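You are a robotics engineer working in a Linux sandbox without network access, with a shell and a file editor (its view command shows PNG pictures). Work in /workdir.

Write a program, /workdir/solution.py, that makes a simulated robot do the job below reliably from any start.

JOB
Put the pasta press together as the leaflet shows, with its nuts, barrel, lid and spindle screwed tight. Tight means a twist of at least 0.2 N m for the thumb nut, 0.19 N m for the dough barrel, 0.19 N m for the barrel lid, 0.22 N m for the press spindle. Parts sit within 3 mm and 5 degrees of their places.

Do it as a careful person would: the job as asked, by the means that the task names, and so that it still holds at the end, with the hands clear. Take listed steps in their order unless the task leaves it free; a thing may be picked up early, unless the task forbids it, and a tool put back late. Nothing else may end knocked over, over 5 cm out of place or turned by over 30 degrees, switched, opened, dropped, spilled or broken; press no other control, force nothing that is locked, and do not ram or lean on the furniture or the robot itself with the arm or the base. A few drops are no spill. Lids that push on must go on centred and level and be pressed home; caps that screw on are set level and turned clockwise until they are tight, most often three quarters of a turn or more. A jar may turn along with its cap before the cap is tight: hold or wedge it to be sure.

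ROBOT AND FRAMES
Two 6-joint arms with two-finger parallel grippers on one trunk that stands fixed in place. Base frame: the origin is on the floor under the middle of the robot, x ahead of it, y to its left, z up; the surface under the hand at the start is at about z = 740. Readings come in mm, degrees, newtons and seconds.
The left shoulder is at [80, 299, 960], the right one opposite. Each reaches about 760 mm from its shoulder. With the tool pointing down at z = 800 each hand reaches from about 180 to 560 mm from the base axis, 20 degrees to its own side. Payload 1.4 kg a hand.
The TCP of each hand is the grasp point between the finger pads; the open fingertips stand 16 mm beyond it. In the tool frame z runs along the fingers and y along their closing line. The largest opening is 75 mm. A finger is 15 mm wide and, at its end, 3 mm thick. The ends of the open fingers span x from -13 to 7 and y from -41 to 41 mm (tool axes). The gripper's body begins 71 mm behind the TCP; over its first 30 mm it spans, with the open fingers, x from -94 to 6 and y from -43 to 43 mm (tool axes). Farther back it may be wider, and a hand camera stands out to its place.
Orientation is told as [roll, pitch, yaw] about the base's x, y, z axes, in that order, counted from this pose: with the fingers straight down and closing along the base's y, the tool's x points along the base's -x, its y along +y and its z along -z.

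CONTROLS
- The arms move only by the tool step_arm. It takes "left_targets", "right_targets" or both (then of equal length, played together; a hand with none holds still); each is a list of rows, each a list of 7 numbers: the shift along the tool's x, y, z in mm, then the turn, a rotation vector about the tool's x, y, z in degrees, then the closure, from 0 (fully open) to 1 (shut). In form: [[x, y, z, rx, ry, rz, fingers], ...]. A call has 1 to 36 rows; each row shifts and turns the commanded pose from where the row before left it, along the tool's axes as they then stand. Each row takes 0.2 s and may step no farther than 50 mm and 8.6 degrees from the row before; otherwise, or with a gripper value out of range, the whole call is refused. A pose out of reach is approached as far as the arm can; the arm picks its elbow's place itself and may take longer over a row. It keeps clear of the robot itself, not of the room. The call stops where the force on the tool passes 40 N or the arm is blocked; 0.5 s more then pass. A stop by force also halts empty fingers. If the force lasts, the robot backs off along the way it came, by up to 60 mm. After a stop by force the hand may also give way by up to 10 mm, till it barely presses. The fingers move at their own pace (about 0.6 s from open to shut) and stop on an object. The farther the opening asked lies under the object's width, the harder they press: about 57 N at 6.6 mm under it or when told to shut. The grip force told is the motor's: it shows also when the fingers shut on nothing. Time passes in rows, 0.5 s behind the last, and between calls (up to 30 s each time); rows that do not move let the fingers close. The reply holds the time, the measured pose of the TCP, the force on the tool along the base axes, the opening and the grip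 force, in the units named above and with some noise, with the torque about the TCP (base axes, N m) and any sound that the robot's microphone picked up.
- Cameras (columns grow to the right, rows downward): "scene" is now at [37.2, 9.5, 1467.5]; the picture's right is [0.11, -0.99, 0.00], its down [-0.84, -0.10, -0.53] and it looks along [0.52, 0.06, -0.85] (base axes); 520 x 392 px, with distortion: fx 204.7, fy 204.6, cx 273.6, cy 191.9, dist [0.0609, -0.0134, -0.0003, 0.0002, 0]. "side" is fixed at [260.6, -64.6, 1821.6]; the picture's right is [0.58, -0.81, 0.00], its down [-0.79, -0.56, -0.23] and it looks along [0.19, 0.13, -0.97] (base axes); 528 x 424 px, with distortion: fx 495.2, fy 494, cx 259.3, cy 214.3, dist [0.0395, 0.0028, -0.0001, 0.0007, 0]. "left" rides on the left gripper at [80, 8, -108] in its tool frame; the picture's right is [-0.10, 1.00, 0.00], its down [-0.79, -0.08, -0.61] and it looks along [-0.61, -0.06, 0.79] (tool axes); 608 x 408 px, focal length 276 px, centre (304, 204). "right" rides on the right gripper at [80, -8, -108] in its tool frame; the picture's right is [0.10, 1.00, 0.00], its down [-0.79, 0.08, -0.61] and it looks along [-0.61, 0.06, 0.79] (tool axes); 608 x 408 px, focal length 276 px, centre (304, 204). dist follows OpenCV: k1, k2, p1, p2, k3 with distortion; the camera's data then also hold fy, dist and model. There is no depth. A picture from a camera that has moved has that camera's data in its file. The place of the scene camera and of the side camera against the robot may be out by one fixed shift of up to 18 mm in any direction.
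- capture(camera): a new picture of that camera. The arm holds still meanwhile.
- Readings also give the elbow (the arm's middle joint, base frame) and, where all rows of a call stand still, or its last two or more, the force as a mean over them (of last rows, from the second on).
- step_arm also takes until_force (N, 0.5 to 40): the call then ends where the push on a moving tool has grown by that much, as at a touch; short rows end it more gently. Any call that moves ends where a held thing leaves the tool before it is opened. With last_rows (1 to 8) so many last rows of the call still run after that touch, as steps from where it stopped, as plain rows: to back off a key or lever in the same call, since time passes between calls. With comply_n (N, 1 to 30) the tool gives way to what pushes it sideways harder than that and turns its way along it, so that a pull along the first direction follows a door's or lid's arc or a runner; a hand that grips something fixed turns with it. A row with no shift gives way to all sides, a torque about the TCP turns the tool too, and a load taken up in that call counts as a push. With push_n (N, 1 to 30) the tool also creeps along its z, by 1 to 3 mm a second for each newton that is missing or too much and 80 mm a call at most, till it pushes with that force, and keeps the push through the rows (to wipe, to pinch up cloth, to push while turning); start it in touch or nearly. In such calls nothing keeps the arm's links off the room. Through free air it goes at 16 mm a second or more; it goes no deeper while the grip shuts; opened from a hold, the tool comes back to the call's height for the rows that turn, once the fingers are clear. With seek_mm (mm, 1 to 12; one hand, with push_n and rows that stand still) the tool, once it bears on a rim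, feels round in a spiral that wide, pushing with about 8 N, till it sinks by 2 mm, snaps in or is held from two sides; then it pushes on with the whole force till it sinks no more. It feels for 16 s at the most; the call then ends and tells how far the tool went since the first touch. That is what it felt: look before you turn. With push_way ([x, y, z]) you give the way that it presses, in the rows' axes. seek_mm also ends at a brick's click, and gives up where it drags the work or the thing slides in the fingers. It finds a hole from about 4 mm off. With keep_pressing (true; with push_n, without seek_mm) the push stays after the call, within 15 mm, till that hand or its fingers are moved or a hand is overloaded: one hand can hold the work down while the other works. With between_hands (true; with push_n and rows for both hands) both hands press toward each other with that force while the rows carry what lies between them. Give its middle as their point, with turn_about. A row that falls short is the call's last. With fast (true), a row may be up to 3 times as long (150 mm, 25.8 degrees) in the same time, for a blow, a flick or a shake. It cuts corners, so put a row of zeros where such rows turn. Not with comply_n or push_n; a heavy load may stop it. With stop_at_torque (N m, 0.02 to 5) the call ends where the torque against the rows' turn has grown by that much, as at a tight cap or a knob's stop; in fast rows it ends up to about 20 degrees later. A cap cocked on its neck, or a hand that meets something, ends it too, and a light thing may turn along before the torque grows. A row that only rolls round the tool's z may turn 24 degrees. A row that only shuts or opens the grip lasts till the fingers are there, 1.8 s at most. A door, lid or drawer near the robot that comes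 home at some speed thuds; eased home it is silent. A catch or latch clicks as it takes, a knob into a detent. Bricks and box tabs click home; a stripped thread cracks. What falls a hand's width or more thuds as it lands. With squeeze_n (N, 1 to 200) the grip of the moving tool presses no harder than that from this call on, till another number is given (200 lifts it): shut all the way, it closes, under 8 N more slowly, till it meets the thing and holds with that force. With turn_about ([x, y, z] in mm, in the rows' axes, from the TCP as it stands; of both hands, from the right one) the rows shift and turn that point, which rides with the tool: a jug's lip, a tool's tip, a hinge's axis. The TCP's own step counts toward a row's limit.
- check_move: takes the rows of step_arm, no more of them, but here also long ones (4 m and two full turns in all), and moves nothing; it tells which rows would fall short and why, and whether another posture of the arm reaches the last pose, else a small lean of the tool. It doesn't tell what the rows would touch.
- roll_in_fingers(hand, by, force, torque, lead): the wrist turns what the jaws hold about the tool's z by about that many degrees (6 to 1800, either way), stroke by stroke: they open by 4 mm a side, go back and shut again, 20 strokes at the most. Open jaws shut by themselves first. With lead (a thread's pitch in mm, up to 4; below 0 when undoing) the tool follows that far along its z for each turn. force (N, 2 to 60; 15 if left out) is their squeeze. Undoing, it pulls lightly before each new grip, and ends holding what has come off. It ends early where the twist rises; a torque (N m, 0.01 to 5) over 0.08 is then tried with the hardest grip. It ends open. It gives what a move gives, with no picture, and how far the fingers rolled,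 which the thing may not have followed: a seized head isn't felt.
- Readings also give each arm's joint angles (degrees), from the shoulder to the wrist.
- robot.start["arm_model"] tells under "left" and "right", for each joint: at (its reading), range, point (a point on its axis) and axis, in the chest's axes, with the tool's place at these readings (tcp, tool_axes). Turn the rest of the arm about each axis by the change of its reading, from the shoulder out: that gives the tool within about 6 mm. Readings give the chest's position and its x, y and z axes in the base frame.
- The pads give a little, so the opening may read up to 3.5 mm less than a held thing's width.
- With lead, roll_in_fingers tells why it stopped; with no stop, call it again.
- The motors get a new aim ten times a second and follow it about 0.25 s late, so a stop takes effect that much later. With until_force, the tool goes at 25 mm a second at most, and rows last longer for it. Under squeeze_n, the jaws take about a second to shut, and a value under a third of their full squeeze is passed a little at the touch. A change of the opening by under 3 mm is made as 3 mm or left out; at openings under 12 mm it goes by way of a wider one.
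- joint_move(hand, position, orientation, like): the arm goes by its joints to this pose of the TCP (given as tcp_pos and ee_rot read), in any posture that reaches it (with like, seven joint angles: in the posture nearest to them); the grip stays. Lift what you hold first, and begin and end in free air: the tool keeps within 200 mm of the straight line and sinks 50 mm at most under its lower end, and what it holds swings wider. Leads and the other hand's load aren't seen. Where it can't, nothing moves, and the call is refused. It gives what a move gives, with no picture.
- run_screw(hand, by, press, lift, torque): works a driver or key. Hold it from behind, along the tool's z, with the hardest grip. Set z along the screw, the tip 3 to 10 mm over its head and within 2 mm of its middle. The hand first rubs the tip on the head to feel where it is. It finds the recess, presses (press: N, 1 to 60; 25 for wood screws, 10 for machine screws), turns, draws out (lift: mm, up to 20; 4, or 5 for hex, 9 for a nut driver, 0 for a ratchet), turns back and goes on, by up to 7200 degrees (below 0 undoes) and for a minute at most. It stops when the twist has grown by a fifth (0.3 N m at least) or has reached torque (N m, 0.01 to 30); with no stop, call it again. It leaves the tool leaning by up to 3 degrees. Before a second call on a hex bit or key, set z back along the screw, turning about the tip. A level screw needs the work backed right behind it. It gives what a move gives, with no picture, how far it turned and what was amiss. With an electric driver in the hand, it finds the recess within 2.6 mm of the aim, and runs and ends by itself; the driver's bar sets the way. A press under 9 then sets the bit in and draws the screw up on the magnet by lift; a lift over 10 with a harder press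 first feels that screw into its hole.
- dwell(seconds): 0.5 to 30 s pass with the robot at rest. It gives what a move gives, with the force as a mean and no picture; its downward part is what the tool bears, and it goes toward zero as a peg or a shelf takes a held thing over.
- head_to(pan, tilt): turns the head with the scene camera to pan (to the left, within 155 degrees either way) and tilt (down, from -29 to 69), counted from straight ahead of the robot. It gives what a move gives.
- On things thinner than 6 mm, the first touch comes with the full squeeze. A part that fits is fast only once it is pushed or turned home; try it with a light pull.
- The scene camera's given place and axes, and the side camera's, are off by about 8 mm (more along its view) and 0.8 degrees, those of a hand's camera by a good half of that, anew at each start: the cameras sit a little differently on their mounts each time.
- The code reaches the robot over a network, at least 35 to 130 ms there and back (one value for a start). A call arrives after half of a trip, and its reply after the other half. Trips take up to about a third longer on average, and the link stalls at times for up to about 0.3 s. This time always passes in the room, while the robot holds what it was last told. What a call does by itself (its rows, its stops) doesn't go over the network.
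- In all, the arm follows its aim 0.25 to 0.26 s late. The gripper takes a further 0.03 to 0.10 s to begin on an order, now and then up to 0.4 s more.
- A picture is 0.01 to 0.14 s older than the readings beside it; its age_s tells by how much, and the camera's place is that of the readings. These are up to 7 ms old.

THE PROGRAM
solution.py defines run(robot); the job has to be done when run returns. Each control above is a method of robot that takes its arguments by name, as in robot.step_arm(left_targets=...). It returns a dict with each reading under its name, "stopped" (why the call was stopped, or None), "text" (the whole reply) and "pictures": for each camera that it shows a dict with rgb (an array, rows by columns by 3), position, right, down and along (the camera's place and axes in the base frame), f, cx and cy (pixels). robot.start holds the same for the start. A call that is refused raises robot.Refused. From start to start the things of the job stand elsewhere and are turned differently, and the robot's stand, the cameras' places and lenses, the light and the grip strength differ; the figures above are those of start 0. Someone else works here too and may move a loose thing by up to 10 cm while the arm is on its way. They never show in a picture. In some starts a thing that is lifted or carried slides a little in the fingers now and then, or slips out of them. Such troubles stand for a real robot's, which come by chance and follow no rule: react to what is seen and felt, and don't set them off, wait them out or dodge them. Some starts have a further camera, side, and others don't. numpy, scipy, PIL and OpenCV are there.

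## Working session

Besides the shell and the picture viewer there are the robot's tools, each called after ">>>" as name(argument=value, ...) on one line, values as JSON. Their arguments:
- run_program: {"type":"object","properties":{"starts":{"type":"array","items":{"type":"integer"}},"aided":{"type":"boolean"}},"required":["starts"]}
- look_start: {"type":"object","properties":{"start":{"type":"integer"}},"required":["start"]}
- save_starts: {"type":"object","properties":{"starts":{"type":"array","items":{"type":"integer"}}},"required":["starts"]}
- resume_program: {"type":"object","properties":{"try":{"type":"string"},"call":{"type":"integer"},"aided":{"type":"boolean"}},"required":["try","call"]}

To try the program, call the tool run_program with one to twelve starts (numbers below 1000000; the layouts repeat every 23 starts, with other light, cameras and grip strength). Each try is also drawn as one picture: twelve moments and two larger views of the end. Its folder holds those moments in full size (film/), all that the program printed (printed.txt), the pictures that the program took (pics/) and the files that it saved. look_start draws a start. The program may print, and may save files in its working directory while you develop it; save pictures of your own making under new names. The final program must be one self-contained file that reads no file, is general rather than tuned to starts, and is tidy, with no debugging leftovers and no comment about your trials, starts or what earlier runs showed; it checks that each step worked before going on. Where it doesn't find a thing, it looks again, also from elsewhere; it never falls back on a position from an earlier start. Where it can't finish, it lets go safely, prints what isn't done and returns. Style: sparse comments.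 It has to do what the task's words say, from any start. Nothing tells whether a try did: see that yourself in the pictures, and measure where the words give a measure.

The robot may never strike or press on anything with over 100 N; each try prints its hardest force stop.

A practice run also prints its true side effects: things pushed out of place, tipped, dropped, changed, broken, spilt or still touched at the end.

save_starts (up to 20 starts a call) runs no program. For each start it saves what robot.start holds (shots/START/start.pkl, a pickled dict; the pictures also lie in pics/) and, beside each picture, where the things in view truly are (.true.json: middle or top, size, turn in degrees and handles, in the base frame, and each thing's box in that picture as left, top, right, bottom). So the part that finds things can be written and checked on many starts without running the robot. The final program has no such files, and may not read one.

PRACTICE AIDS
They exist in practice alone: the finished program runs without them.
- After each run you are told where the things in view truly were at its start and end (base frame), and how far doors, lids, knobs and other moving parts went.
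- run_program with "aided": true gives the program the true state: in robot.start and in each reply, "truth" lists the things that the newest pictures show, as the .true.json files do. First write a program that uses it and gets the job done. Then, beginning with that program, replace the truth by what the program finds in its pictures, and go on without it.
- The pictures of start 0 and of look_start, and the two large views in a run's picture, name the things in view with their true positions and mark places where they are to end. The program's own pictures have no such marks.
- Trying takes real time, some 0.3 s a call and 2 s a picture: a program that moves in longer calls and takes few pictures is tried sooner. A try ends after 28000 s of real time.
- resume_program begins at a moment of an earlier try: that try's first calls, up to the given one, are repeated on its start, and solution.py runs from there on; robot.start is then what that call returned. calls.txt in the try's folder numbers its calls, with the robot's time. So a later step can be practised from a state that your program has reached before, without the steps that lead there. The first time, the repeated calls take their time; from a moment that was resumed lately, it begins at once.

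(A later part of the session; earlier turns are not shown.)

```bash
cd /workdir/dev; cat src/d_finding.py src/e_arm.py
```

```text
# ---------------------------------------------------------------- finding things

def annulus(inner, outer):
    reach = int(outer / CELL) + 1
    r = CELL * np.hypot(*np.mgrid[-reach:reach + 1, -reach:reach + 1])
    kernel = np.float32(ramp(r - inner, -1, 1) * ramp(outer - r, -1, 1) if inner else ramp(outer - r, -1, 1))
    return kernel / kernel.sum()


def hints(pic, shape):
    """Places on the table where the picture has the colours of a shape."""
    def share(name, inner, outer, z):
        kernel = annulus(inner, outer)
        seen = cv2.filter2D(pic.from_above(pic.clear, TABLE + z), -1, kernel)
        return cv2.filter2D(pic.from_above(pic.colour(name) * pic.clear, TABLE + z), -1, kernel) / (255 * np.maximum(seen, .7))

    score = np.prod([share(*patch) for patch in shape.patches], 0)
    name, _, outer, z = shape.patches[0]
    if name != "wood":
        score *= 1 - .9 * share(name, 1.2 * outer + 7, 1.2 * outer + 15, z)
    score = cv2.GaussianBlur(score, (0, 0), 1)
    cells = np.argwhere((score == cv2.dilate(score, np.ones((13, 13)))) & (score > .25))
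    return sorted(((score[tuple(c)], MAP_CORNER + CELL * c) for c in cells), key=lambda hint: -hint[0])[:8]


def likeness(world, pic, shape, T, slack, frames):
    """How well a shape near the frame T explains a picture, with the shift that it asks for; None if unseen."""
    A = inv(pic.camera) @ T
    middle = apply(A, [[0, 0, shape.patches[0][3]]])
    if not 40 < middle[0, 2] < 600 or norm(pic.pixels(middle) - pic.centre) > 330:
        return None
    X, u, n = pic.edges(shape, A)
    blockers = world.blockers(frames, A, shape)
    shown = pic.visible(X, blockers)
    if shown.mean() < .65:
        return None
    step, support = pic.best_shift(u[shown], n[shown], np.eye(2) * (slack * pic.f / middle[0, 2]) ** 2)

    def share(name, inner, outer, z, blockers):
        spots = np.vstack([circle(inner + (outer - inner) * k, 12, 60 * k) for k in (.2, .5, .8)])
        X = apply(A, np.c_[spots, np.full(len(spots), z)])
        X = X[pic.visible(X, blockers)]
        return pic.sample(pic.colour(name), pic.pixels(X) + step).mean() / 255 if len(X) >= 6 else .6

    colours = min(share(*patch, blockers) for patch in shape.patches)
    ground = share("wood", shape.radius + 5, shape.radius + 15, 0, blockers + [(shape, A)])
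    top = apply(pic.camera, middle[0])
    step = (pic.on_plane(pic.pixels(middle)[0] + step, top[2]) - top)[:2]
    return max(support, 0) * (.25 + .75 * colours) * ramp(ground, 0, .6), step


def standing(xy, yaw=0):
    return frame(rz(yaw), [xy[0], xy[1], TABLE])


def verdict(world, scenes, shape, xy, yaw, slack):
    """The score of a place over all pictures, and the place made better."""
    fits = [fit for pic, frames in scenes if (fit := likeness(world, pic, shape, standing(xy, yaw), slack, frames))]
    if not fits:
        return 0, xy, yaw
    scores = np.array([fit[0] for fit in fits])
    score = (scores ** 2).sum() / (scores.sum() + .1) * min(1, .3 + np.mean(scores > .2))
    return score, xy + np.average([fit[1] for fit in fits], 0, scores ** 3 + 1e-9), yaw


def best_turn(world, pics, shape, xy, slack):
    scenes = [(pic, {}) for pic in sorted(pics, key=lambda pic: norm(pic.camera[:2, 3] - xy))[:10]]
    yaws = np.arange(0, shape.period, 4)
    rough = max((verdict(world, scenes, shape, xy, yaw, slack) for yaw in yaws), key=lambda v: v[0])
    return max((verdict(world, scenes, shape, xy, rough[2] + d, slack) for d in range(-2, 3)), key=lambda v: v[0])[2]


def candidates(world, pics, kind, slack):
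    """Likely places of one kind of part, as (score, xy, yaw)."""
    shape, scenes = SHAPES[kind], [(pic, world.scene(pic)) for pic in pics]
    taken = [(world.pose(t)[:2, 3], t.shape.core) for t in world.things if t.known and t.parent is None]
    tried, found = [], []
    for _, xy, pic in sorted(((*hint, pic) for pic in pics for hint in hints(pic, shape)), key=lambda h: -h[0]):
        if any(norm(xy - p) < r for p, r in taken) or sum(norm(xy - p) < 6 + slack for p in tried) > 1:
            continue
        tried.append(xy)
        yaws = np.arange(0, shape.period or 1, max(shape.period // 18, 1))
        score, xy, yaw = max((verdict(world, [(pic, {})], shape, xy, yaw, 2.5) for yaw in yaws), key=lambda v: v[0])
        if score > .15:
            found.append(verdict(world, scenes, shape, xy, yaw, slack))
    return found


def locate(world, pics, slack, least=.3):
    """Gives the things whose places are not known the best free candidates."""
    kinds = {t.kind for t in world.things if not t.known}
    found = [(*c, kind) for kind in kinds for c in candidates(world, pics, kind, slack)]
    taken = []
    for score, xy, yaw, kind in sorted(found, key=lambda c: -c[0]):
        shape, missing = SHAPES[kind], [t for t in world.all(kind) if not t.known]
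        if missing and score > least and all(norm(xy - p) > .8 * (r + shape.core) for p, r in taken):
            world.stand(missing[0], xy, best_turn(world, pics, shape, xy, 1.5) if shape.period else 0, slack + 1)
            taken.append((xy, shape.core))


def calibrate(world, pics):
    """Learns the arms' errors and the parts' places together, beginning with the base's red disc."""
    def go_through():
        for pic in sorted(pics, key=lambda pic: norm(pic.camera[:3, 3] - world.pose(base)[:3, 3])):
            world.observe(pic)

    base = world.one("base")
    for pic in pics:
        world.observe(pic)
    spots = [xy for pic in pics for score, xy in hints(pic, DISC)[:1] if score > .5]
    if not spots:
        return
    base.shape = DISC
    world.stand(base, np.median(spots, 0), 0, 25)
    for slack, least in ((5, .45), (2, .3), (1.5, .3)):
        go_through()
        go_through()
        locate(world, pics, slack, least)
        world.doubt(.3)
        if slack == 2:
            base.shape, xy = SHAPES["base"], world.pose(base)[:2, 3]
            world.stand(base, xy, best_turn(world, pics, base.shape, xy, 1), 2, 2)
    go_through()


# ---------------------------------------------------------------- clearance

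@cache
def gripper_balls(gap):
    """Balls (x, y, z, radius) in the tool frame that fill the fingers, the gripper's body and the camera."""
    balls = []
    for z in (14.5, 9, 3, -4, -12, -21, -31, -42, -54):
        radius = np.interp(-z, [-15, 16, 53], [1.5, 3.2, 11.5])
        far = np.interp(-z, [-16.5, 2, 48, 64], [-3, -18, -48, -58])
        count = int((8 - far) / max(1.6 * radius, 6)) + 2
        balls += [(x, s * (gap / 2 + radius), z, radius)
                  for x in np.linspace(far + radius, 8 - radius, count) for s in (1, -1)]
    wide = max(gap / 2 + 24, 45) - 16
    balls += [(x, y, z, 17) for x in (-8, -32, -56, -79) for y in np.linspace(-wide, wide, 5) for z in (-80, -98)]
    balls += [(-44, 0, z, 42) for z in (-125, -160)] + [(20, 0, -115, 18), (48, 0, -120, 22)]
    balls += [(76, y, -116, 25) for y in (-14, 0, 14)]
    return np.array(balls)


def part_balls(shape, T):
    rims = [np.c_[circle(outer, int(np.clip(outer / 1.5, 6, 24))) + [x, y], np.zeros(int(np.clip(outer / 1.5, 6, 24)))]
            + [0, 0, z] for x, y, _, outer, foot, top in shape.tubes for z in (foot, top)]
    points = apply(T, np.vstack(rims))
    return np.c_[points, np.zeros(len(points))]


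BODY = (-9840, 0, 0, 10000, 0, 861)  # the robot's own stand, as one wide tube


def obstacles(world, but=()):
    """The things that are not held, as upright tubes in the base frame."""
    tubes = [BODY] + world.strangers
    for thing in world.things:
        if thing.known and thing not in but and thing.parent not in (1, -1):
            T = world.pose(thing)
            tubes += [(*apply(T, [x, y, 0])[:2], inner, outer, T[2, 3] + foot, T[2, 3] + top)
                      for x, y, inner, outer, foot, top in thing.shape.tubes]
    return np.array(tubes).reshape(-1, 6)


def clearance(balls, tubes):
    low, high = balls[:, :3].min(0) - 50, balls[:, :3].max(0) + 50
    tubes = tubes[(tubes[:, :2] + tubes[:, 3:4] > low[:2]).all(1) & (tubes[:, :2] - tubes[:, 3:4] < high[:2]).all(1)]
    balls = balls[balls[:, 2] - balls[:, 3] < tubes[:, 5].max(initial=0) + 30]
    if not len(balls):
        return 999.0
    r = norm(balls[:, None, :2] - tubes[:, :2], axis=2)
    across = np.maximum(r - tubes[:, 3], np.where(tubes[:, 2] > 0, tubes[:, 2] - r, -999))
    along = np.maximum(tubes[:, 4] - balls[:, 2:3], balls[:, 2:3] - tubes[:, 5])
    apart = np.hypot(np.maximum(across, 0), np.maximum(along, 0)) + np.minimum(np.maximum(across, along), 0)
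    return (apart - balls[:, 3:]).min()


def between(A, B, share):
    return frame(turn(share * turn_of(B[:3, :3] @ A[:3, :3].T)) @ A[:3, :3], (1 - share) * A[:3, 3] + share * B[:3, 3])


def raised(T, by):
    return shift(0, 0, by) @ T


def backed(T, by):
    """The tool's frame drawn back along its fingers and, the more it leans, upward."""
    return raised(T @ shift(0, 0, -by), .4 * by * norm(T[:2, 2]))


def spun(T, axis, angle):
    """The frame T turned clockwise about an upright axis."""
    return shift(*axis[:2], 0) @ frame(rz(-angle)) @ shift(*-axis[:2], 0) @ T


# ---------------------------------------------------------------- moving an arm

class Arm:
    """Moves one arm in true coordinates and works against its joints' friction."""
    PULSE_GAIN = np.array([.6, .75, .6, .55, .45, .5])
    TRAIL = np.array([.3, 1.3, 1.05, 1.4, 1.05, .95])  # how far a moving joint trails its command
    GIVE = np.array([0, .025, .07, .31, .31, .31])  # degrees for each N mm of load per degree
    WEIGHTS = dict(plate=3.5, nut=.5, die=1.5, barrel=2.5, lid=.8, spindle=1.5, dish=.5, piston=.4, leg=.1)

    def __init__(self, rig, name):
        self.rig, self.world, self.name, self.side = rig, rig.world, name, SIDES[name]
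        self.breakaway = np.array([1.05, 2.3, 1.7, 1.8, 1.55, 1.4])  # the pulse that just moves a resting joint
        self.opening, self.held, self.taken_by = 75.0, None, None
        self.q = self.aim = self.gap = self.force = self.moment = self.squeeze = None

    def read(self, reply):
        R = Rotation.from_euler("xyz", reply[self.name + "_ee_rot"], degrees=True).as_matrix() @ DOWN
        q = inverse(self.side, frame(R, reply[self.name + "_tcp_pos"]))
        if q is None or q[2] < BEND + 8:
            j = reply[self.name + "_joint angles"]
            q = np.array([-self.side * j[0], j[1], j[3], j[4], self.side * (90 - j[5]), -self.side * j[6]])
        self.q, self.gap, self.squeeze = q, reply[self.name + "_finger_gap"], reply[self.name + "_gripper_force"]
        self.force, self.moment = np.array(reply[self.name + "_force"]), np.array(reply[self.name + "_moment"])
        if self.aim is None:
            self.aim = q

    def tool(self):
        return self.world.tool(self.side, self.q, self.q - self.aim)

    def joints(self, T, lag=np.zeros(6), rounds=3):
        """The readings at which the tool truly is at T; None out of reach."""
        near = T @ inv(self.tool()) @ forward(self.side, self.q)
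        for _ in range(rounds):
            q = inverse(self.side, near)
            if q is None:
                return None
            near = near @ inv(self.world.tool(self.side, q, lag)) @ T
        return inverse(self.side, near)

    def holding(self, q):
        """The command at which the joints rest at q."""
        if self.held:
            middle = apply(self.world.local(self.held), UP * self.held.shape.height / 2)
            q = q + self.GIVE * self.WEIGHTS[self.held.kind] * self.rates(middle, q)[2]
        return q - [0, .3, .15, 0, 0, 0]

    @staticmethod
    def drag(q):
        """The shoulder's friction grows as the arm stretches out."""
        return np.eye(6)[1] * 1.1 * (levers(q)[0] - .7)

    def balls(self, q, T, gap, load=None):
        elbow, first, second, nominal = links(self.side, q)
        own = gripper_balls(round(gap))
        limb = [first + k * (elbow - first) for k in (0, .2, .4, .7)] + [second]
        balls = [np.c_[apply(T, own[:, :3]), own[:, 3]], np.c_[apply(T @ inv(nominal), limb), np.full(5, 48)]]
        if load:
            balls.append(part_balls(load.shape, T @ self.world.local(load)))
        return np.vstack(balls)

    def row_count(self, start, end, most=7.8):
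        D = inv(forward(self.side, start)) @ forward(self.side, end)
        return int(max(norm(D[:3, 3]) / 44, norm(turn_of(D[:3, :3])) / most, abs(end - start).max() / most)) + 1

    def send(self, aims, opening=None, **options):
        """Plays joint aims, a row each unless they lie too far apart. Returns why it stopped, if it did.

        A new opening is set first, with the arm at rest."""
        rows = []
        for i, aim in enumerate(aims if opening is None else [self.holding(self.q)] * 2 + list(aims)):
            if i == 1 and opening is not None:
                self.opening = opening
            aim = np.clip(aim, LOWEST - 1.7, HIGHEST + 1.7)
            count = self.row_count(self.aim, aim, 20 if options.get("fast") else 7.8)
            for q in np.linspace(self.aim, aim, count + 1)[1:]:
                D, self.aim = inv(forward(self.side, self.aim)) @ forward(self.side, q), q
                rows.append([*map(float, D[:3, 3]), *map(float, turn_of(D[:3, :3])), 1 - self.opening / 75])
        for i in range(0, len(rows), 36):
            reply = self.rig.call("step_arm", **{self.name + "_targets": rows[i:i + 36]}, **options)
            stopped = reply["stopped"] or ("out of reach" in reply["text"] and "out of reach")
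            if stopped:
                TRACE("send stopped", [line for line in reply["text"].splitlines() if "reach" in line], self.force, self.moment)
                self.sync()
                return stopped
        return None

    def sync(self):
        """Makes the commanded pose known again; any stop resets it, for both arms."""
        self.aim = np.clip(self.q, LOWEST, HIGHEST)
        T = forward(self.side, self.aim)
        angles = Rotation.from_matrix(T[:3, :3] @ DOWN).as_euler("xyz", degrees=True)
        self.rig.call("joint_move", hand=self.name, position=T[:3, 3].tolist(), orientation=angles.tolist())

    def follow(self, path, **options):
        """Goes through joint readings, each joint led by as much as it trails. Tells if the twist stopped it."""
        for _ in range(2):
            aims, at, ways = [], self.q, np.zeros(6)
            for q in path:
                ways = np.where(abs(q - at) > .04, np.sign(q - at), ways)
                aims.append(self.holding(q) + ways * (self.TRAIL + self.drag(q)))
                at = q
            stopped = self.send(aims + aims[-1:], **options)
            if not stopped or "stop_at_torque" in options and "torque" in stopped:
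                return bool(stopped)
            if stopped != "out of reach":
                break
            path = path[np.argmin([norm(q - self.q) for q in path]):]
        raise Setback(f"the {self.name} arm was stopped: {stopped}")

    def line(self, start, goal, step):
        D = inv(start) @ goal
        count = int(max(norm(D[:3, 3]) / step, norm(turn_of(D[:3, :3])) / 7)) + 1
        return [self.near(between(start, goal, k / count)) for k in range(1, count + 1)]

    def arc(self, start, axis, angle, step):
        """Joint readings that turn the tool clockwise about an upright axis, beginning gently."""
        angles = np.cumsum(np.minimum(5 * np.arange(1, 40), step))
        angles = np.sign(angle) * np.r_[angles[angles < abs(angle) - 2], abs(angle)]
        return [self.near(spun(start, axis, a)) for a in angles]

    def glide(self, goal, step=15):
        self.follow(self.line(self.tool(), goal, step))

    def near(self, T):
        """Joint readings for T or, out of reach, for a pose drawn in and leaning forward."""
        out = rz(heading(T[:3, 3] - shoulder(self.side)))
        for k in range(25):
            q = self.joints(frame(out @ ry(-2 * k) @ out.T @ T[:3, :3], T[:3, 3] - 4 * k * out[:, 0]), rounds=2)
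            if spare(q) > 0:
                return q
        raise Setback("no posture comes near the goal")

    def travel(self, goal):
        """Goes up, across and down to the goal, clear of all that is known."""
        def column(T, top):
            count = int(np.ceil((top - T[2, 3]) / 30))
            return [self.near(raised(T, by)) for by in np.linspace(0, top - T[2, 3], count + 1)]

        start, tubes, best = self.tool(), obstacles(self.world), None
        for rise in (0, 25, 50, 80, 110, 145, 180, 220):
            top = min(max(start[2, 3], goal[2, 3]) + rise, 1060)
            up, down = column(start, max(top, start[2, 3])), column(goal, max(top, goal[2, 3]))[::-1]
            way = norm(forward(self.side, up[-1])[:3, 3] - forward(self.side, down[0])[:3, 3])
            count = int(max(way / 14, abs(up[-1] - down[0]).max() / 4)) + 1
            room = min(clearance(self.balls(q, self.world.tool(self.side, q, np.zeros(6)),
                                            max(self.gap, self.opening), self.held), tubes)
                       for q in np.linspace(up[-1], down[0], count + 1))
            if best is None or room > best[0]:
                best = room, up[1:] + list(np.linspace(up[-1], down[0], count // 3 + 2)[1:]) + down[1:]
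            if room > 20 or (room > 3 and way < 15 and count < 3):
                break
        self.follow(best[1])

    def rates(self, point, q):
        """How a point on the tool and the tool's axes move with each joint."""
        T = forward(self.side, q)
        moved = [forward(self.side, q + .1 * unit) for unit in np.eye(6)]
        return np.array([np.r_[apply(M, point) - apply(T, point), turn_of(M[:3, :3] @ T[:3, :3].T)] for M in moved]).T * 10

    def pulse(self, change):
        """Moves joints by a fraction of a degree with a one-row pulse, and leaves them at rest."""
        before, wanted = self.q, abs(change) > .05
        size = np.sign(change) * wanted * (self.breakaway + self.drag(before) + np.minimum(abs(change) / self.PULSE_GAIN, 3))
        rest = self.holding(before)
        aims = [rest + size, rest + change * wanted]
        if self.row_count(self.aim, aims[0]) + self.row_count(*aims) > 2:
            aims = [rest]
            for joints in ([1, 1, 0, 0, 0, 0], [0, 0, 1, 0, 1, 0], [0, 0, 0, 1, 0, 1]):
                aims += [aims[-1] + size * joints, aims[-1] + change * wanted * joints]
        if self.send(aims) not in (None, "out of reach"):
            raise Setback(f"the {self.name} arm was stopped")
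        excess = ((self.q - before) * np.sign(change) - abs(change)) / (abs(change) + .25)
        self.breakaway = np.clip(self.breakaway - .3 * wanted * np.clip(excess, -1, 1), .8, 3)

    def settle(self, goal, point=(0, 0, 0), across=1.0, along=1.5, twist=3.0, tilt=1.2, tries=7, dip=0):
        """Brings a point on the tool to where it is with the tool at goal, or so that a dip will."""
        limits = np.array([across, across, along, tilt, tilt, twist])
        for _ in range(tries):
            T, J = self.tool(), self.rates(point, self.q)
            error = np.r_[apply(goal, point) - apply(T, point), turn_of(goal[:3, :3] @ T[:3, :3].T)]
            if dip:
                error[:2] -= J[:2, 1] * error[2] / J[2, 1]
                error[2:] -= J[2:, 1] * -dip / J[2, 1]
            TRACE("settle", error)
            if max(norm(error[:2]) / across, *(abs(error[2:]) / limits[2:])) < 1:
                return True
            weighted, effort = J / limits[:, None], np.diag([3, 1.5, 1.8, .8, .5, .5]) ** 2
            change = np.linalg.solve(weighted.T @ weighted + effort / max(1, norm(error / limits) / 3) ** 2,
                                     weighted.T @ (error / limits))
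            if abs(change).max() > 1.5:
                self.follow([self.q + change])
            else:
                self.pulse(change)
        return False

    def dip(self, depth):
        """Lowers the tool by the shoulder joint alone; the other joints rest in their friction."""
        change = np.eye(6)[1] * -depth / self.rates((0, 0, 0), self.q)[2, 1]
        self.follow(np.linspace(self.q, self.q + change, int(abs(depth) / 3) + 2)[1:])

    def relax(self):
        """Takes the command back to where the arm stands."""
        self.send([self.holding(self.q)] * 2)

    def grip(self, opening):
        self.send([], opening)

    def grips(self, slack=4.5):
        """Whether the shut fingers stand as far apart as the thing that they came for is wide."""
        return max(self.taken_by.hold.width - slack, 1) < self.gap < self.taken_by.hold.width + 3

    def look(self):
        shot = self.rig.call("capture", camera=self.name)["pictures"][self.name]
        return Picture(shot, self.side, self.q, self.q - self.aim, self.gap)


class Rig:
    def __init__(self, robot):
        self.robot, self.world = robot, World()
        self.arms = [Arm(self, name) for name in SIDES]
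        for arm in self.arms:
            arm.read(robot.start)

    def call(self, control, **arguments):
        try:
            reply = getattr(self.robot, control)(**arguments)
        except self.robot.Refused as refusal:
            raise Setback(f"{control} was refused: {refusal}") from refusal
        if "left_tcp_pos" in reply:
            for arm in self.arms:
                arm.read(reply)
        return reply
```

```bash
cd /workdir/dev; cat src/f_plans.py
```

```text
# ---------------------------------------------------------------- planning

PINCH = np.array([-1.0, 0, 7])  # the middle of the pads' ends, in the tool frame

# The ways to hold each part: the height of the pinch, the width there, the opening to come with, the side of the
# fingers that the dish's middle lies on, and how far short the fingers stop.
Hold = namedtuple("Hold", "pinch width opening wall short", defaults=[0, 0])
HOLDS = dict(base=[Hold(48, 8, 34)], dish=[Hold(20, 3.6, 22, 1), Hold(20, 3.6, 22, -1)], leg=[Hold(48, 21.8, 44)],
             plate=[Hold(19, 51, 72)], nut=[Hold(13.5, 26.6, 48)], die=[Hold(19.5, 43, 64)],
             barrel=[Hold(58, 57.6, 75)], piston=[Hold(37, 14, 36)], lid=[Hold(13, 58, 75)],
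             spindle=[Hold(48, 26, 48), Hold(44, 66, 75, short=5)])
# The heights of a part's foot over the table where it meets its place and where it sits, and how far it is led in.
Part = namedtuple("Part", "mouth seat guided")
PARTS = dict(dish=Part(17, 14, 3), leg=Part(95, 14, 81), plate=Part(95, 74, 21), nut=Part(95, 82, 0),
             die=Part(92, 82, 8), barrel=Part(92, 82, 0), piston=Part(159, 100, 38), lid=Part(159, 149, 0),
             spindle=Part(171, 142, 18))
# For each thread: its pitch and length, how far the hand turns to either side, and how far it rises to turn back.
Thread = namedtuple("Thread", "pitch length sweep lift")
THREADS = dict(nut=Thread(1.25, 7.5, 104, 0), barrel=Thread(2, 5, 104, 0), lid=Thread(2, 5, 104, 0),
               spindle=Thread(1.5, 11, 90, 16))
TURNED_IN = ("nut", "barrel", "lid")  # these find their threads only while they turn
TILTS = (0, 10, 20, 30, 38, 45, 51, 56, 60, 63, 66)

Grip = namedtuple("Grip", "yaw tilt hold")
Move = namedtuple("Move", "cost arm thing take put target")


def grip_frame(foot, grip):
    """The tool's frame when it pinches an upright part."""
    R, point, wall = pointing(grip.yaw, grip.tilt), foot + grip.hold.pinch * UP, grip.hold.wall
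    if wall:
        R, point = R @ rx(-11 * wall), point - 46.9 * wall * R[:, 1]
    return frame(R, point - R @ (PINCH + grip.hold.short * UP))


def ease(arm, frames, gap, tubes):
    """The cost of standing at these tool frames, from the posture and the room left; inf if it cannot be."""
    cost, room = 0, 99
    for T in frames:
        q = arm.joints(T, rounds=1)
        if spare(q) < 1:
            return np.inf
        balls = arm.balls(q, T, gap)
        room = min(room, clearance(balls, tubes), 3 * (balls[:, 2] - balls[:, 3] - TABLE).min() + 5)
        cost = max(cost, 1 - ramp(spare(q), 0, 14) + (q[5] / 150) ** 2 + (q[4] / 50) ** 2)
    return cost + 4 * (1 - ramp(room, 0, 14)) ** 2 if room > 1 else np.inf


def yaws_at(arm, point):
    return heading(point - shoulder(arm.side)) + np.arange(-96, 97, 12)


def plan_takes(arm, thing, tilts):
    """For each way of holding a thing, the grips that take it, as (cost, grip), the best first."""
    world, kind = arm.world, thing.kind
    T, tubes = world.pose(thing), obstacles(world, [thing])
    handle = obstacles(world, [t for t in world.things if t is not thing])[-4:]

    def cost(grip):
        G, extra = grip_frame(T[:3, 3], grip), ((grip.tilt - 10) / 28) ** 2
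        near = tubes
        if by_ends(grip.hold):
            extra += 9
        elif kind == "spindle":
            extra, near = extra + (wrap(grip.yaw - heading(T[:, 0]), 180) / 26) ** 4, np.vstack([tubes, handle])
        return extra + ease(arm, [G, backed(G, 25), backed(G, 55)], grip.hold.opening, near)

    def by_ends(hold):
        return kind == "spindle" and hold.width > 60

    for tilt, hold in product(tilts, HOLDS[kind]):
        yaws = heading(T[:, 1]) + np.array([0, 180]) if by_ends(hold) else yaws_at(arm, T[:3, 3])
        yield sorted((cost(grip), grip) for grip in (Grip(yaw, tilt, hold) for yaw in yaws))


def plan_move(arm, thing, targets, holds):
    """The best way for an arm to set a thing at one of the target frames, given the ways to take it."""
    world, kind, part = arm.world, thing.kind, PARTS[thing.kind]
    tubes, best = obstacles(world, [thing]), Move(np.inf, arm, thing, None, None, targets[0])

    def put_cost(grip, target, fitted):
        foot = target[:3, 3] + UP * fitted * max(part.mouth - part.seat - 9, 0)
        G = grip_frame(foot, grip)
        frames = [G, raised(G, 14)] + [backed(G, 35)] * (grip.tilt > 0)
        if fitted and kind in TURNED_IN:
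            frames.append(grip_frame(foot + 8 * UP, grip._replace(yaw=heading(foot - shoulder(arm.side)))))
        elif fitted and part.guided > 9:
            deep = raised(G, 9 - part.guided)
            frames += [deep, backed(deep, 30), backed(deep, 65)]
        return ease(arm, frames, min(grip.hold.width + 10, 75), tubes)

    for takes, target in product(holds, targets):
        fitted = target[2, 3] > TABLE + 1
        if kind == "plate":
            pairs = [(cost, take, take.yaw + heading(target[:, 0]) - take_yaw(arm, thing, take) + k)
                     for cost, take in takes for k in (0, 120, 240)]
        else:
            pairs = [(*takes[0], yaw) for yaw in yaws_at(arm, target[:3, 3])[-3 * (fitted and kind in TURNED_IN):]]
        for cost, take, yaw in pairs:
            put = take._replace(yaw=yaw)
            if cost < best.cost and (cost := cost + put_cost(put, target, fitted)) < best.cost:
                best = Move(cost, arm, thing, take, put, target)
    return best


def take_yaw(arm, thing, take):
    """The heading of a thing at the moment when it is taken."""
    T = arm.world.pose(thing)
    return heading((grip_frame(UP, take) @ T if thing is arm.held else T)[:, 0])


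def trail(middle, rod, goal):
    """The ways of a rod and of the base's middle when that rod is pulled straight till the middle is at goal."""
    end = rod + goal - middle
    for _ in range(4):
        rods, tail, middles = np.linspace(rod, end, 13), rod + (middle - rod) * 1.9, []
        for p in rods:
            tail = p + (tail - p) * norm(middle - rod) * 1.9 / norm(tail - p)
            middles.append(p + (tail - p) / 1.9)
        end = end + goal - middles[-1]
    return rods, np.array(middles)


def map_cells():
    return MAP_CORNER + CELL * np.dstack(np.mgrid[:MAP_SIZE[0], :MAP_SIZE[1]])


def cell_of(xy):
    return tuple(np.clip(np.round((xy - MAP_CORNER) / CELL).astype(int), 0, np.subtract(MAP_SIZE, 1)).T)


def free_table(world, pics):
    """For each cell of the map, how far the table round it bears nothing but known things."""
    wood = sum(pic.from_above(np.uint8(pic.colour("wood") > 128) * pic.clear, TABLE) for pic in pics)
    seen = sum(pic.from_above(pic.clear, TABLE) for pic in pics)
    free, cells = wood > np.maximum(.25 * seen, .5), map_cells()
    for thing in world.things:
        if thing.known:
            free |= norm(cells - world.pose(thing)[:2, 3], axis=2) < thing.shape.radius + 10 + .4 * thing.shape.height
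    free = cv2.morphologyEx(np.uint8(free), cv2.MORPH_CLOSE, np.ones((5, 5)))
    taken = (free == 0) & (seen > .5) & (cells[..., 0] > 260)
    world.strangers = [(*xy, 0, 8, TABLE, TABLE + 50) for xy in cells[::6, ::6][
        (taken & (cv2.dilate(free, np.ones((13, 13))) > 0))[::6, ::6]]]
    return CELL * cv2.distanceTransform(np.pad(free, 1), cv2.DIST_L2, 5)[1:-1, 1:-1]


def reach(side, xy):
    return norm(xy - shoulder(side)[:2], axis=-1)


def loose_things(world):
    return [t for t in world.things if t.known and t.parent is None and t.kind != "base"]


def gaps_to(world, thing, points):
    """How far each point of the table lies from a thing's outline."""
    T = world.pose(thing)
    return np.min([norm(points - apply(T, [x, y, 0])[:2], axis=-1) - r for x, y, _, r, _, _ in thing.shape.tubes], 0)


def corridor(world, site):
    """Where the base's middle may pass on its way to the site."""
    B = world.pose(world.one("base"))
    rod = max(apply(B, np.c_[RODS, np.zeros(3)])[:, :2], key=lambda p: (p - B[:2, 3]) @ (site - B[:2, 3]))
    return np.vstack([np.linspace(B[:2, 3], site, 13), trail(B[:2, 3], rod, site)[1]])


def in_the_way(world, way, margin=14, margin_at_end=24):
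    def blocks(gaps):
        return gaps.min() < min(DISC.radius + margin, gaps[0] - 2) or gaps[-1] < DISC.radius + margin_at_end
    return [t for t in loose_things(world) if blocks(gaps_to(world, t, way))]


def plan_site(world, free):
    """Where to bring the base so that both arms can work over it with the fingers straight down."""
    middle = world.pose(world.one("base"))[:2, 3]

    def cost(site):
        way, far = corridor(world, site), [reach(side, site) for side in (1, -1)]
        if free[cell_of(way)].min() < min(DISC.radius + 10, free[cell_of(middle)] - 3):
            return np.inf
        return (sum(dict(holder=50, spindle=6).get(t.kind, 1) for t in in_the_way(world, way))
                + max(min(far) - 368, 0) / 5 + min(max(max(far) - 400, 0) / 12, 8) + norm(site - middle) / 150)

    sites = np.mgrid[290:440:10, -300:301:10].reshape(2, -1).T.astype(float)
    return min((site for site in sites if 320 < min(reach(1, site), reach(-1, site)) < 380), key=cost)


def spare_spots(world, free, thing, near, sides, way=None):
    """Bare spots on the table for a thing, the best first; the arms on these sides are to reach them."""
    spots = np.mgrid[200:620:15, -620:540:15].reshape(2, -1).T.astype(float)
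    room = np.min([free[cell_of(spots)] + 10] + [gaps_to(world, t, spots) for t in world.things
                                                 if t.known and t.parent is None and t is not thing], 0)
    press = world.pose(world.one("base"))[None, :2, 3] if way is None else way
    room = np.minimum(room, norm(spots[:, None] - press, axis=2).min(1) - DISC.radius - 25) - thing.shape.radius
    cost = 5 * (1 - ramp(room, 10, 65)) ** 2 + norm(spots - near, axis=1) / 400
    cost += sum(np.maximum(abs(reach(side, spots) - 370) - 60, 0) / 35 for side in sides)
    return [spots[i] for i in np.argsort(cost) if room[i] > 20]


def plan_haul(arms, site):
    """The best next pull at one of the base's rods: (cost, arm, grip, the rod's way)."""
    world = arms[0].world
    base = world.one("base")
    B, tubes, best = world.pose(base), obstacles(world, [base]), (np.inf, None, None, None)
    middle, rods = B[:2, 3], apply(B, np.c_[RODS, np.zeros(3)])
    left = norm(site - middle)
    lead = np.r_[(site - middle) * 60 / left, 0]  # the soft arm is commanded this far ahead
    for short, (i, rod) in product([k for k in (0, 15, 30, 50, 80, 120, 170) if k < .7 * left], enumerate(rods)):
        if (rod[:2] - middle) @ (site - middle) < 15 * left and left - short > 70:
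            continue
        way, middles = trail(middle, rod[:2], site + (middle - site) * short / left)
        if in_the_way(world, middles, 6, 6) or abs(norm(middles[-1] - site) - short) > 5:
            continue
        way, swerve = np.c_[way, np.full(len(way), rod[2])], norm(middles - np.linspace(*middles[[0, -1]], 13), axis=1).max()
        others = np.vstack([tubes] + [[*p[:2], 0, 4, TABLE, TABLE + 95] for p in np.delete(rods, i, 0)])
        for arm, tilt, aside in product(arms, (5, 15, 25, 33, 40), range(-45, 46, 15)):
            grip = Grip(heading(way[6] - shoulder(arm.side)) + aside, tilt, HOLDS["base"][0])
            G, cost = grip_frame(rod, grip), (short > 0) + short / 80 + (tilt / 40) ** 2 + swerve / 20
            for frames, gap, near in (([G, backed(G, 30), backed(G, 60)], 34, others),
                                      ([grip_frame(p, grip) for p in way[3::3]], 30, tubes),
                                      ([grip_frame(way[-1] + lead, grip)], 8, np.array([BODY]))):
                cost += ease(arm, frames, gap, near) if cost < best[0] else 0
            best = min(best, (cost, arm, grip, way), key=lambda plan: plan[0])
    return best
```

```bash
cd /workdir/dev; cat src/g_hands.py
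```

```text
# ---------------------------------------------------------------- looking, taking and putting

# Poses from which the left hand looks over the table: x, y, z, yaw, tilt. The right hand mirrors them.
SURVEY = [(290, 380, 1000, 5, 0), (400, 400, 980, -70, 12), (440, 400, 990, 15, 12), (530, 280, 990, 0, 28),
          (470, 110, 990, -10, 24), (400, 120, 970, 45, 10), (270, 170, 1000, 10, 0), (330, 150, 1000, -35, 0),
          (280, 110, 990, -80, 0)]
PARK = (230, 500, 1000, 45, 0)
GAZE = np.array([-.61, 0, .79])  # where the camera looks, past the TCP


def station(side, x, y, z, yaw, tilt):
    return frame(pointing(side * yaw, tilt), [x, side * y, z])


def levelled(T):
    return frame(rz(heading(T[:, 0])), T[:3, 3])


def seen(thing):
    return (thing.match or 0) >= .5


class Hands(Rig):
    def __init__(self, robot):
        super().__init__(robot)
        self.free = self.active = self.busy = None
        self.rounds = 0

    def use(self, arm):
        """Parks the other arm."""
        if arm is not self.active:
            if self.active:
                self.active.travel(station(self.active.side, *PARK))
            self.active = arm
            arm.sync()

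    def look(self, arm):
        pic = arm.look()
        self.world.observe(pic)
        SHOW(self, pic)
        return pic

    def survey(self):
        """Looks over the whole table, each time from other places, and finds what is not known."""
        world, pics = self.world, []
        change = np.array([-15, 20, 0, 12, 3]) * (0, 1, -1)[self.rounds % 3]
        self.rounds += 1
        for arm in self.arms:
            self.use(arm)
            arm.opening = 75
            for pose in SURVEY + [PARK]:
                arm.travel(station(arm.side, *(pose + change)))
                pics.append(arm.look() if self.free is None else self.look(arm))
        if self.free is None:
            calibrate(world, pics)
            if world.one("base").known:
                self.free = free_table(world, pics)
        else:
            self.pick_out(pics)

    def pick_out(self, pics):
        world = self.world
        missing = [t for t in world.things if not t.known]
        locate(world, pics, 2)
        found = [t for t in missing if t.known]
        for pic in pics if found else ():
            world.observe(pic)
        world.strangers = [s for s in world.strangers if all(gaps_to(world, t, np.array(s[:2])) > 30 for t in found)]
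        TRACE("picked out", [(t.kind, t.known and self.world.pose(t)[:2, 3]) for t in missing])

    def views(self, arm, point, distance):
        """Pictures of a point from several sides."""
        self.use(arm)
        arm.opening, tubes = 75, obstacles(self.world)
        for aside in (0, -40, 40, -80, 80):
            R = pointing(heading(point - shoulder(arm.side)) + aside)
            T = frame(R, point - distance * R @ GAZE)
            if reach(arm.side, T[:2, 3]) > 215:
                q = arm.near(T)
                if clearance(arm.balls(q, self.world.tool(arm.side, q, np.zeros(6)), 75), tubes) > 12:
                    arm.travel(T)
                    yield self.look(arm)

    def nearest_arm(self, point):
        return min(self.arms, key=lambda arm: reach(arm.side, point[:2]) - 90 * (arm is self.active))

    def inspect(self, thing):
        """Measures anew how a part sits on the press; tells whether it is seen there."""
        top = apply(self.world.pose(thing), UP * thing.shape.height)
        self.world.loosen(thing, [1, 1, 3, 2, 2, 4 * (thing.shape.period > 0)])
        for _ in self.views(self.nearest_arm(top), top, 60 + .5 * (TABLE + 160 - top[2])):
            if seen(thing):
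                return True
        return False

    def refind(self, thing):
        """Looks for a thing round where it was, then all over the table."""
        last, pics = np.r_[self.world.pose(thing)[:2, 3], TABLE], []
        thing.known = False
        for pic in self.views(self.nearest_arm(last), last, 285):
            pics.append(pic)
            if len(pics) > 1:
                self.pick_out(pics)
            if thing.known:
                return
        self.survey()

    def sight(self, arm, thing, spread=0):
        """Looks at a thing from where the arm stands."""
        self.world.loosen(thing, [spread, spread, 0, 0, 0, spread * (thing.shape.period > 0)])
        self.look(arm)
        if not seen(thing):
            raise Setback(f"the {thing.kind} is not where it was")

    def come_to(self, arm, thing, grip, foot=(0, 0, 0), far=55):
        """Brings the open fingers round a thing."""
        def goal():
            return grip_frame(apply(self.world.pose(thing), foot), grip)

        self.use(arm)
        self.busy, arm.taken_by, arm.opening = thing, grip, grip.hold.opening
        arm.travel(backed(goal(), far))
        self.sight(arm, thing, 2)
        arm.glide(backed(goal(), far / 2))
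        self.sight(arm, thing)
        arm.settle(backed(goal(), far / 2), PINCH, across=3, along=6, twist=5, tilt=2.5, tries=4)
        arm.glide(goal(), step=8)
        arm.settle(goal(), PINCH, across=2, along=2.5, twist=4, tilt=1.5, tries=4)
        self.sight(arm, thing)
        arm.settle(goal(), PINCH, across=1.2, along=1.5, twist=4)

    def take(self, move):
        world, arm, thing, grip = self.world, move.arm, move.thing, move.take
        self.come_to(arm, thing, grip)
        L = inv(arm.tool()) @ world.pose(thing)
        TRACE("take", thing.kind, "pinch at", apply(L, [0, 0, grip.hold.pinch]), "lean", turn_of(L[:3, :3] @ (inv(grip_frame(UP, grip)) @ levelled(world.pose(thing)))[:3, :3].T))
        arm.grip(0)
        TRACE("gap", arm.gap, arm.squeeze)
        if not arm.grips():
            raise Setback(f"the {thing.kind} is not between the fingers")
        spot = grip.hold.pinch * UP - 46.9 * grip.hold.wall * inv(L)[:3, 1] * [1, 1, 0]
        L = shift(0, -apply(L, spot)[1], 0) @ L
        world.place(thing, L, [2, 1, 1.5, 3, 2, 2] if grip.hold.wall else [.7, .6, .5, 1.5, 1.2, 1.5], arm.side)
        arm.held = thing
        arm.follow([arm.near(raised(arm.tool(), by)) for by in (8, 20, 35)])
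        self.check_hold(arm)

    def check_hold(self, arm):
        """Makes sure that the thing is still held, and finds where it lies in the fingers."""
        world, thing = self.world, arm.held
        if not arm.grips(6):
            raise Setback(f"the {thing.kind} slipped out")
        world.loosen(thing, [.3, .1, .3, .3, .8, .3])
        pic = self.look(arm)
        for size in (1, 2.5):
            if (thing.match or 0) < .6:
                TRACE("SLID?", thing.match)
                world.loosen(thing, size * np.array([2, .3, 3, 1, 5, 2]))
                world.observe(pic)
        TRACE("held", thing.match, world.local(thing)[:3, 3], turn_of(world.local(thing)[:3, :3] @ thing.axes.T), arm.gap, "truth", TRUTH(thing.kind))
        if not seen(thing):
            raise Setback(f"the {thing.kind} is not seen in the fingers")

    def carrying(self, move, target):
        """The tool's frame that has the held thing upright at the target."""
        L = self.world.local(move.thing)
        yaw = heading((grip_frame(UP, move.put) @ L)[:, 0])
        if move.thing.kind == "plate":
            yaw += wrap(heading(target[:, 0]) - yaw, 120)
        return frame(rz(yaw), target[:3, 3]) @ inv(L)

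    def let_go(self, arm):
        """Opens the fingers; returns the thing's last frame."""
        thing, arm.held = arm.held, None
        T = arm.tool() @ self.world.local(thing)
        self.world.stand(thing, T[:2, 3], heading(T[:, 0]), 1.5)
        arm.relax()
        arm.grip(min(arm.taken_by.hold.width + 16, 75))
        return T

    def withdraw(self, arm, by=65):
        start = arm.tool()
        arm.follow([arm.near(backed(start, k)) for k in np.linspace(0, by, int(by / 12) + 1)[1:]])

    def set_down(self, move):
        arm, thing = move.arm, move.thing
        arm.travel(raised(self.carrying(move, move.target), 25))
        self.check_hold(arm)
        goal = raised(self.carrying(move, move.target), 5)
        arm.glide(goal, step=8)
        arm.settle(goal, self.world.local(thing)[:3, 3], across=6, along=3, twist=15)
        arm.dip((arm.tool() @ self.world.local(thing))[2, 3] - TABLE + 2)
        TRACE("set down", (arm.tool() @ self.world.local(thing))[:3, 3], lean(arm.tool() @ self.world.local(thing)))
        self.let_go(arm)
        self.withdraw(arm)
        self.sight(arm, thing)

    def plan_aside(self, arm, thing, holds, sides=(), way=None):
        """A move to a bare spot that this arm and the arms on these sides reach."""
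        T = arm.tool() @ self.world.local(thing) if thing is arm.held else self.world.pose(thing)
        best = Move(np.inf, arm, thing, None, None, None)
        for rank, spot in enumerate(spare_spots(self.world, self.free, thing, T[:2, 3], {arm.side, *sides}, way)[:20:4]):
            move = plan_move(arm, thing, [standing(spot, heading(T[:, 0]))], holds)
            cost = move.cost + .2 * rank + sum(max(reach(side, spot) - 430, 0) / 30 for side in sides)
            if cost < best.cost:
                best = move._replace(cost=cost)
            if best.cost < 2 + .4 * rank:
                break
        return best

    def set_aside(self, thing, sides=(), way=None):
        """Moves a thing to a bare spot or, if it is hemmed in, one of its neighbours."""
        xy = self.world.pose(thing)[:2, 3]
        parts = [t for t in loose_things(self.world) if t.kind in PARTS]
        for part in sorted(parts, key=lambda t: norm(self.world.pose(t)[:2, 3] - xy))[:4]:
            move = min((self.plan_aside(arm, part, list(plan_takes(arm, part, TILTS)), sides, way) for arm in self.arms),
                       key=lambda m: m.cost)
            TRACE("ASIDE", part.kind, move.cost, move.arm.name, move.take, move.put, None if move.target is None else move.target[:2, 3])
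            if move.cost < np.inf:
                self.take(move)
                self.set_down(move)
                return
        raise Setback(f"there is no way to move the {thing.kind}")

    def free_hand(self):
        """Sets down what the working hand holds and draws it back."""
        arm = self.active
        thing = arm.held
        arm.sync()
        if thing and arm.grips(8):
            move = self.plan_aside(arm, thing, [[(0, arm.taken_by)]])
            if move.cost == np.inf:
                raise Setback(f"there is no place for the {thing.kind}")
            self.set_down(move)
            return
        if thing:
            self.let_go(arm)
        elif arm.opening < arm.gap + 5 < 75:
            arm.grip(min(arm.gap + 18, 75))
        if arm.tool()[2, 3] < 985:
            self.withdraw(arm, 75)

    def haul(self, site):
        """Pulls the base toward the site by one of its rods."""
        world, base = self.world, self.world.one("base")
        cost, arm, grip, way = plan_haul(self.arms, site)
        if cost == np.inf:
            raise Setback("no rod of the base can be reached")
        TRACE("HAUL", cost, arm.name, grip, way[0], way[-1])
        foot = apply(inv(world.pose(base)), way[0])
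        self.come_to(arm, base, grip, foot, 62)
        arm.grip(0)
        if not arm.grips():
            raise Setback("the rod is not between the fingers")
        goal, start, lag = grip_frame(way[-1], grip), arm.tool(), np.zeros(6)
        for q in arm.line(start, goal, 18) + [arm.near(goal)] * 4:
            if (goal - arm.tool())[:2, 3] @ (goal - start)[:2, 3] < 5 * norm((goal - start)[:2, 3]):
                break
            if arm.send(np.linspace(arm.aim, q + lag, 4)[1:]):
                break
            lag = np.clip(arm.aim - arm.q, -12, 12)
        TRACE("hauled", arm.tool()[:3, 3], goal[:3, 3], lag, arm.force)
        arm.relax()
        B, end = world.pose(base), apply(arm.tool(), PINCH)[:2]
        world.stand(base, B[:2, 3] + end - way[0, :2], heading(B[:, 0]), 0)
        arm.grip(30)
        self.withdraw(arm, 80)
        pic = arm.look()
        pic.prepare(*world.cameras(pic, world.x))
        score, xy, yaw = max((verdict(world, [(pic, {})], base.shape, end - (rz(yaw) @ foot)[:2], yaw, 2)
                              for yaw in heading(B[:, 0]) + np.arange(-80, 81, 2)), key=lambda v: v[0])
        TRACE("base now", score, xy, yaw, TRUTH("base"))
        world.stand(base, xy, yaw, 2, 2)
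        world.observe(pic)
        self.sight(arm, base)

    def bring_base(self):
        """Clears a way for the base and pulls it to where both arms can work over it."""
        world = self.world
        site = plan_site(world, self.free)
        TRACE("SITE", site, [t.kind for t in in_the_way(world, corridor(world, site))])
        for _ in range(14):
            if norm(world.pose(world.one("base"))[:2, 3] - site) < 12:
                return
            way = corridor(world, site)
            blockers = [t for t in in_the_way(world, way) if t.kind in PARTS]
            if blockers:
                self.set_aside(min(blockers, key=lambda t: world.pose(t)[0, 3]), way=way)
            else:
                self.haul(site)
            CHECKPOINT(self, "bring_base")
        raise Setback("the base does not come to its site")
```

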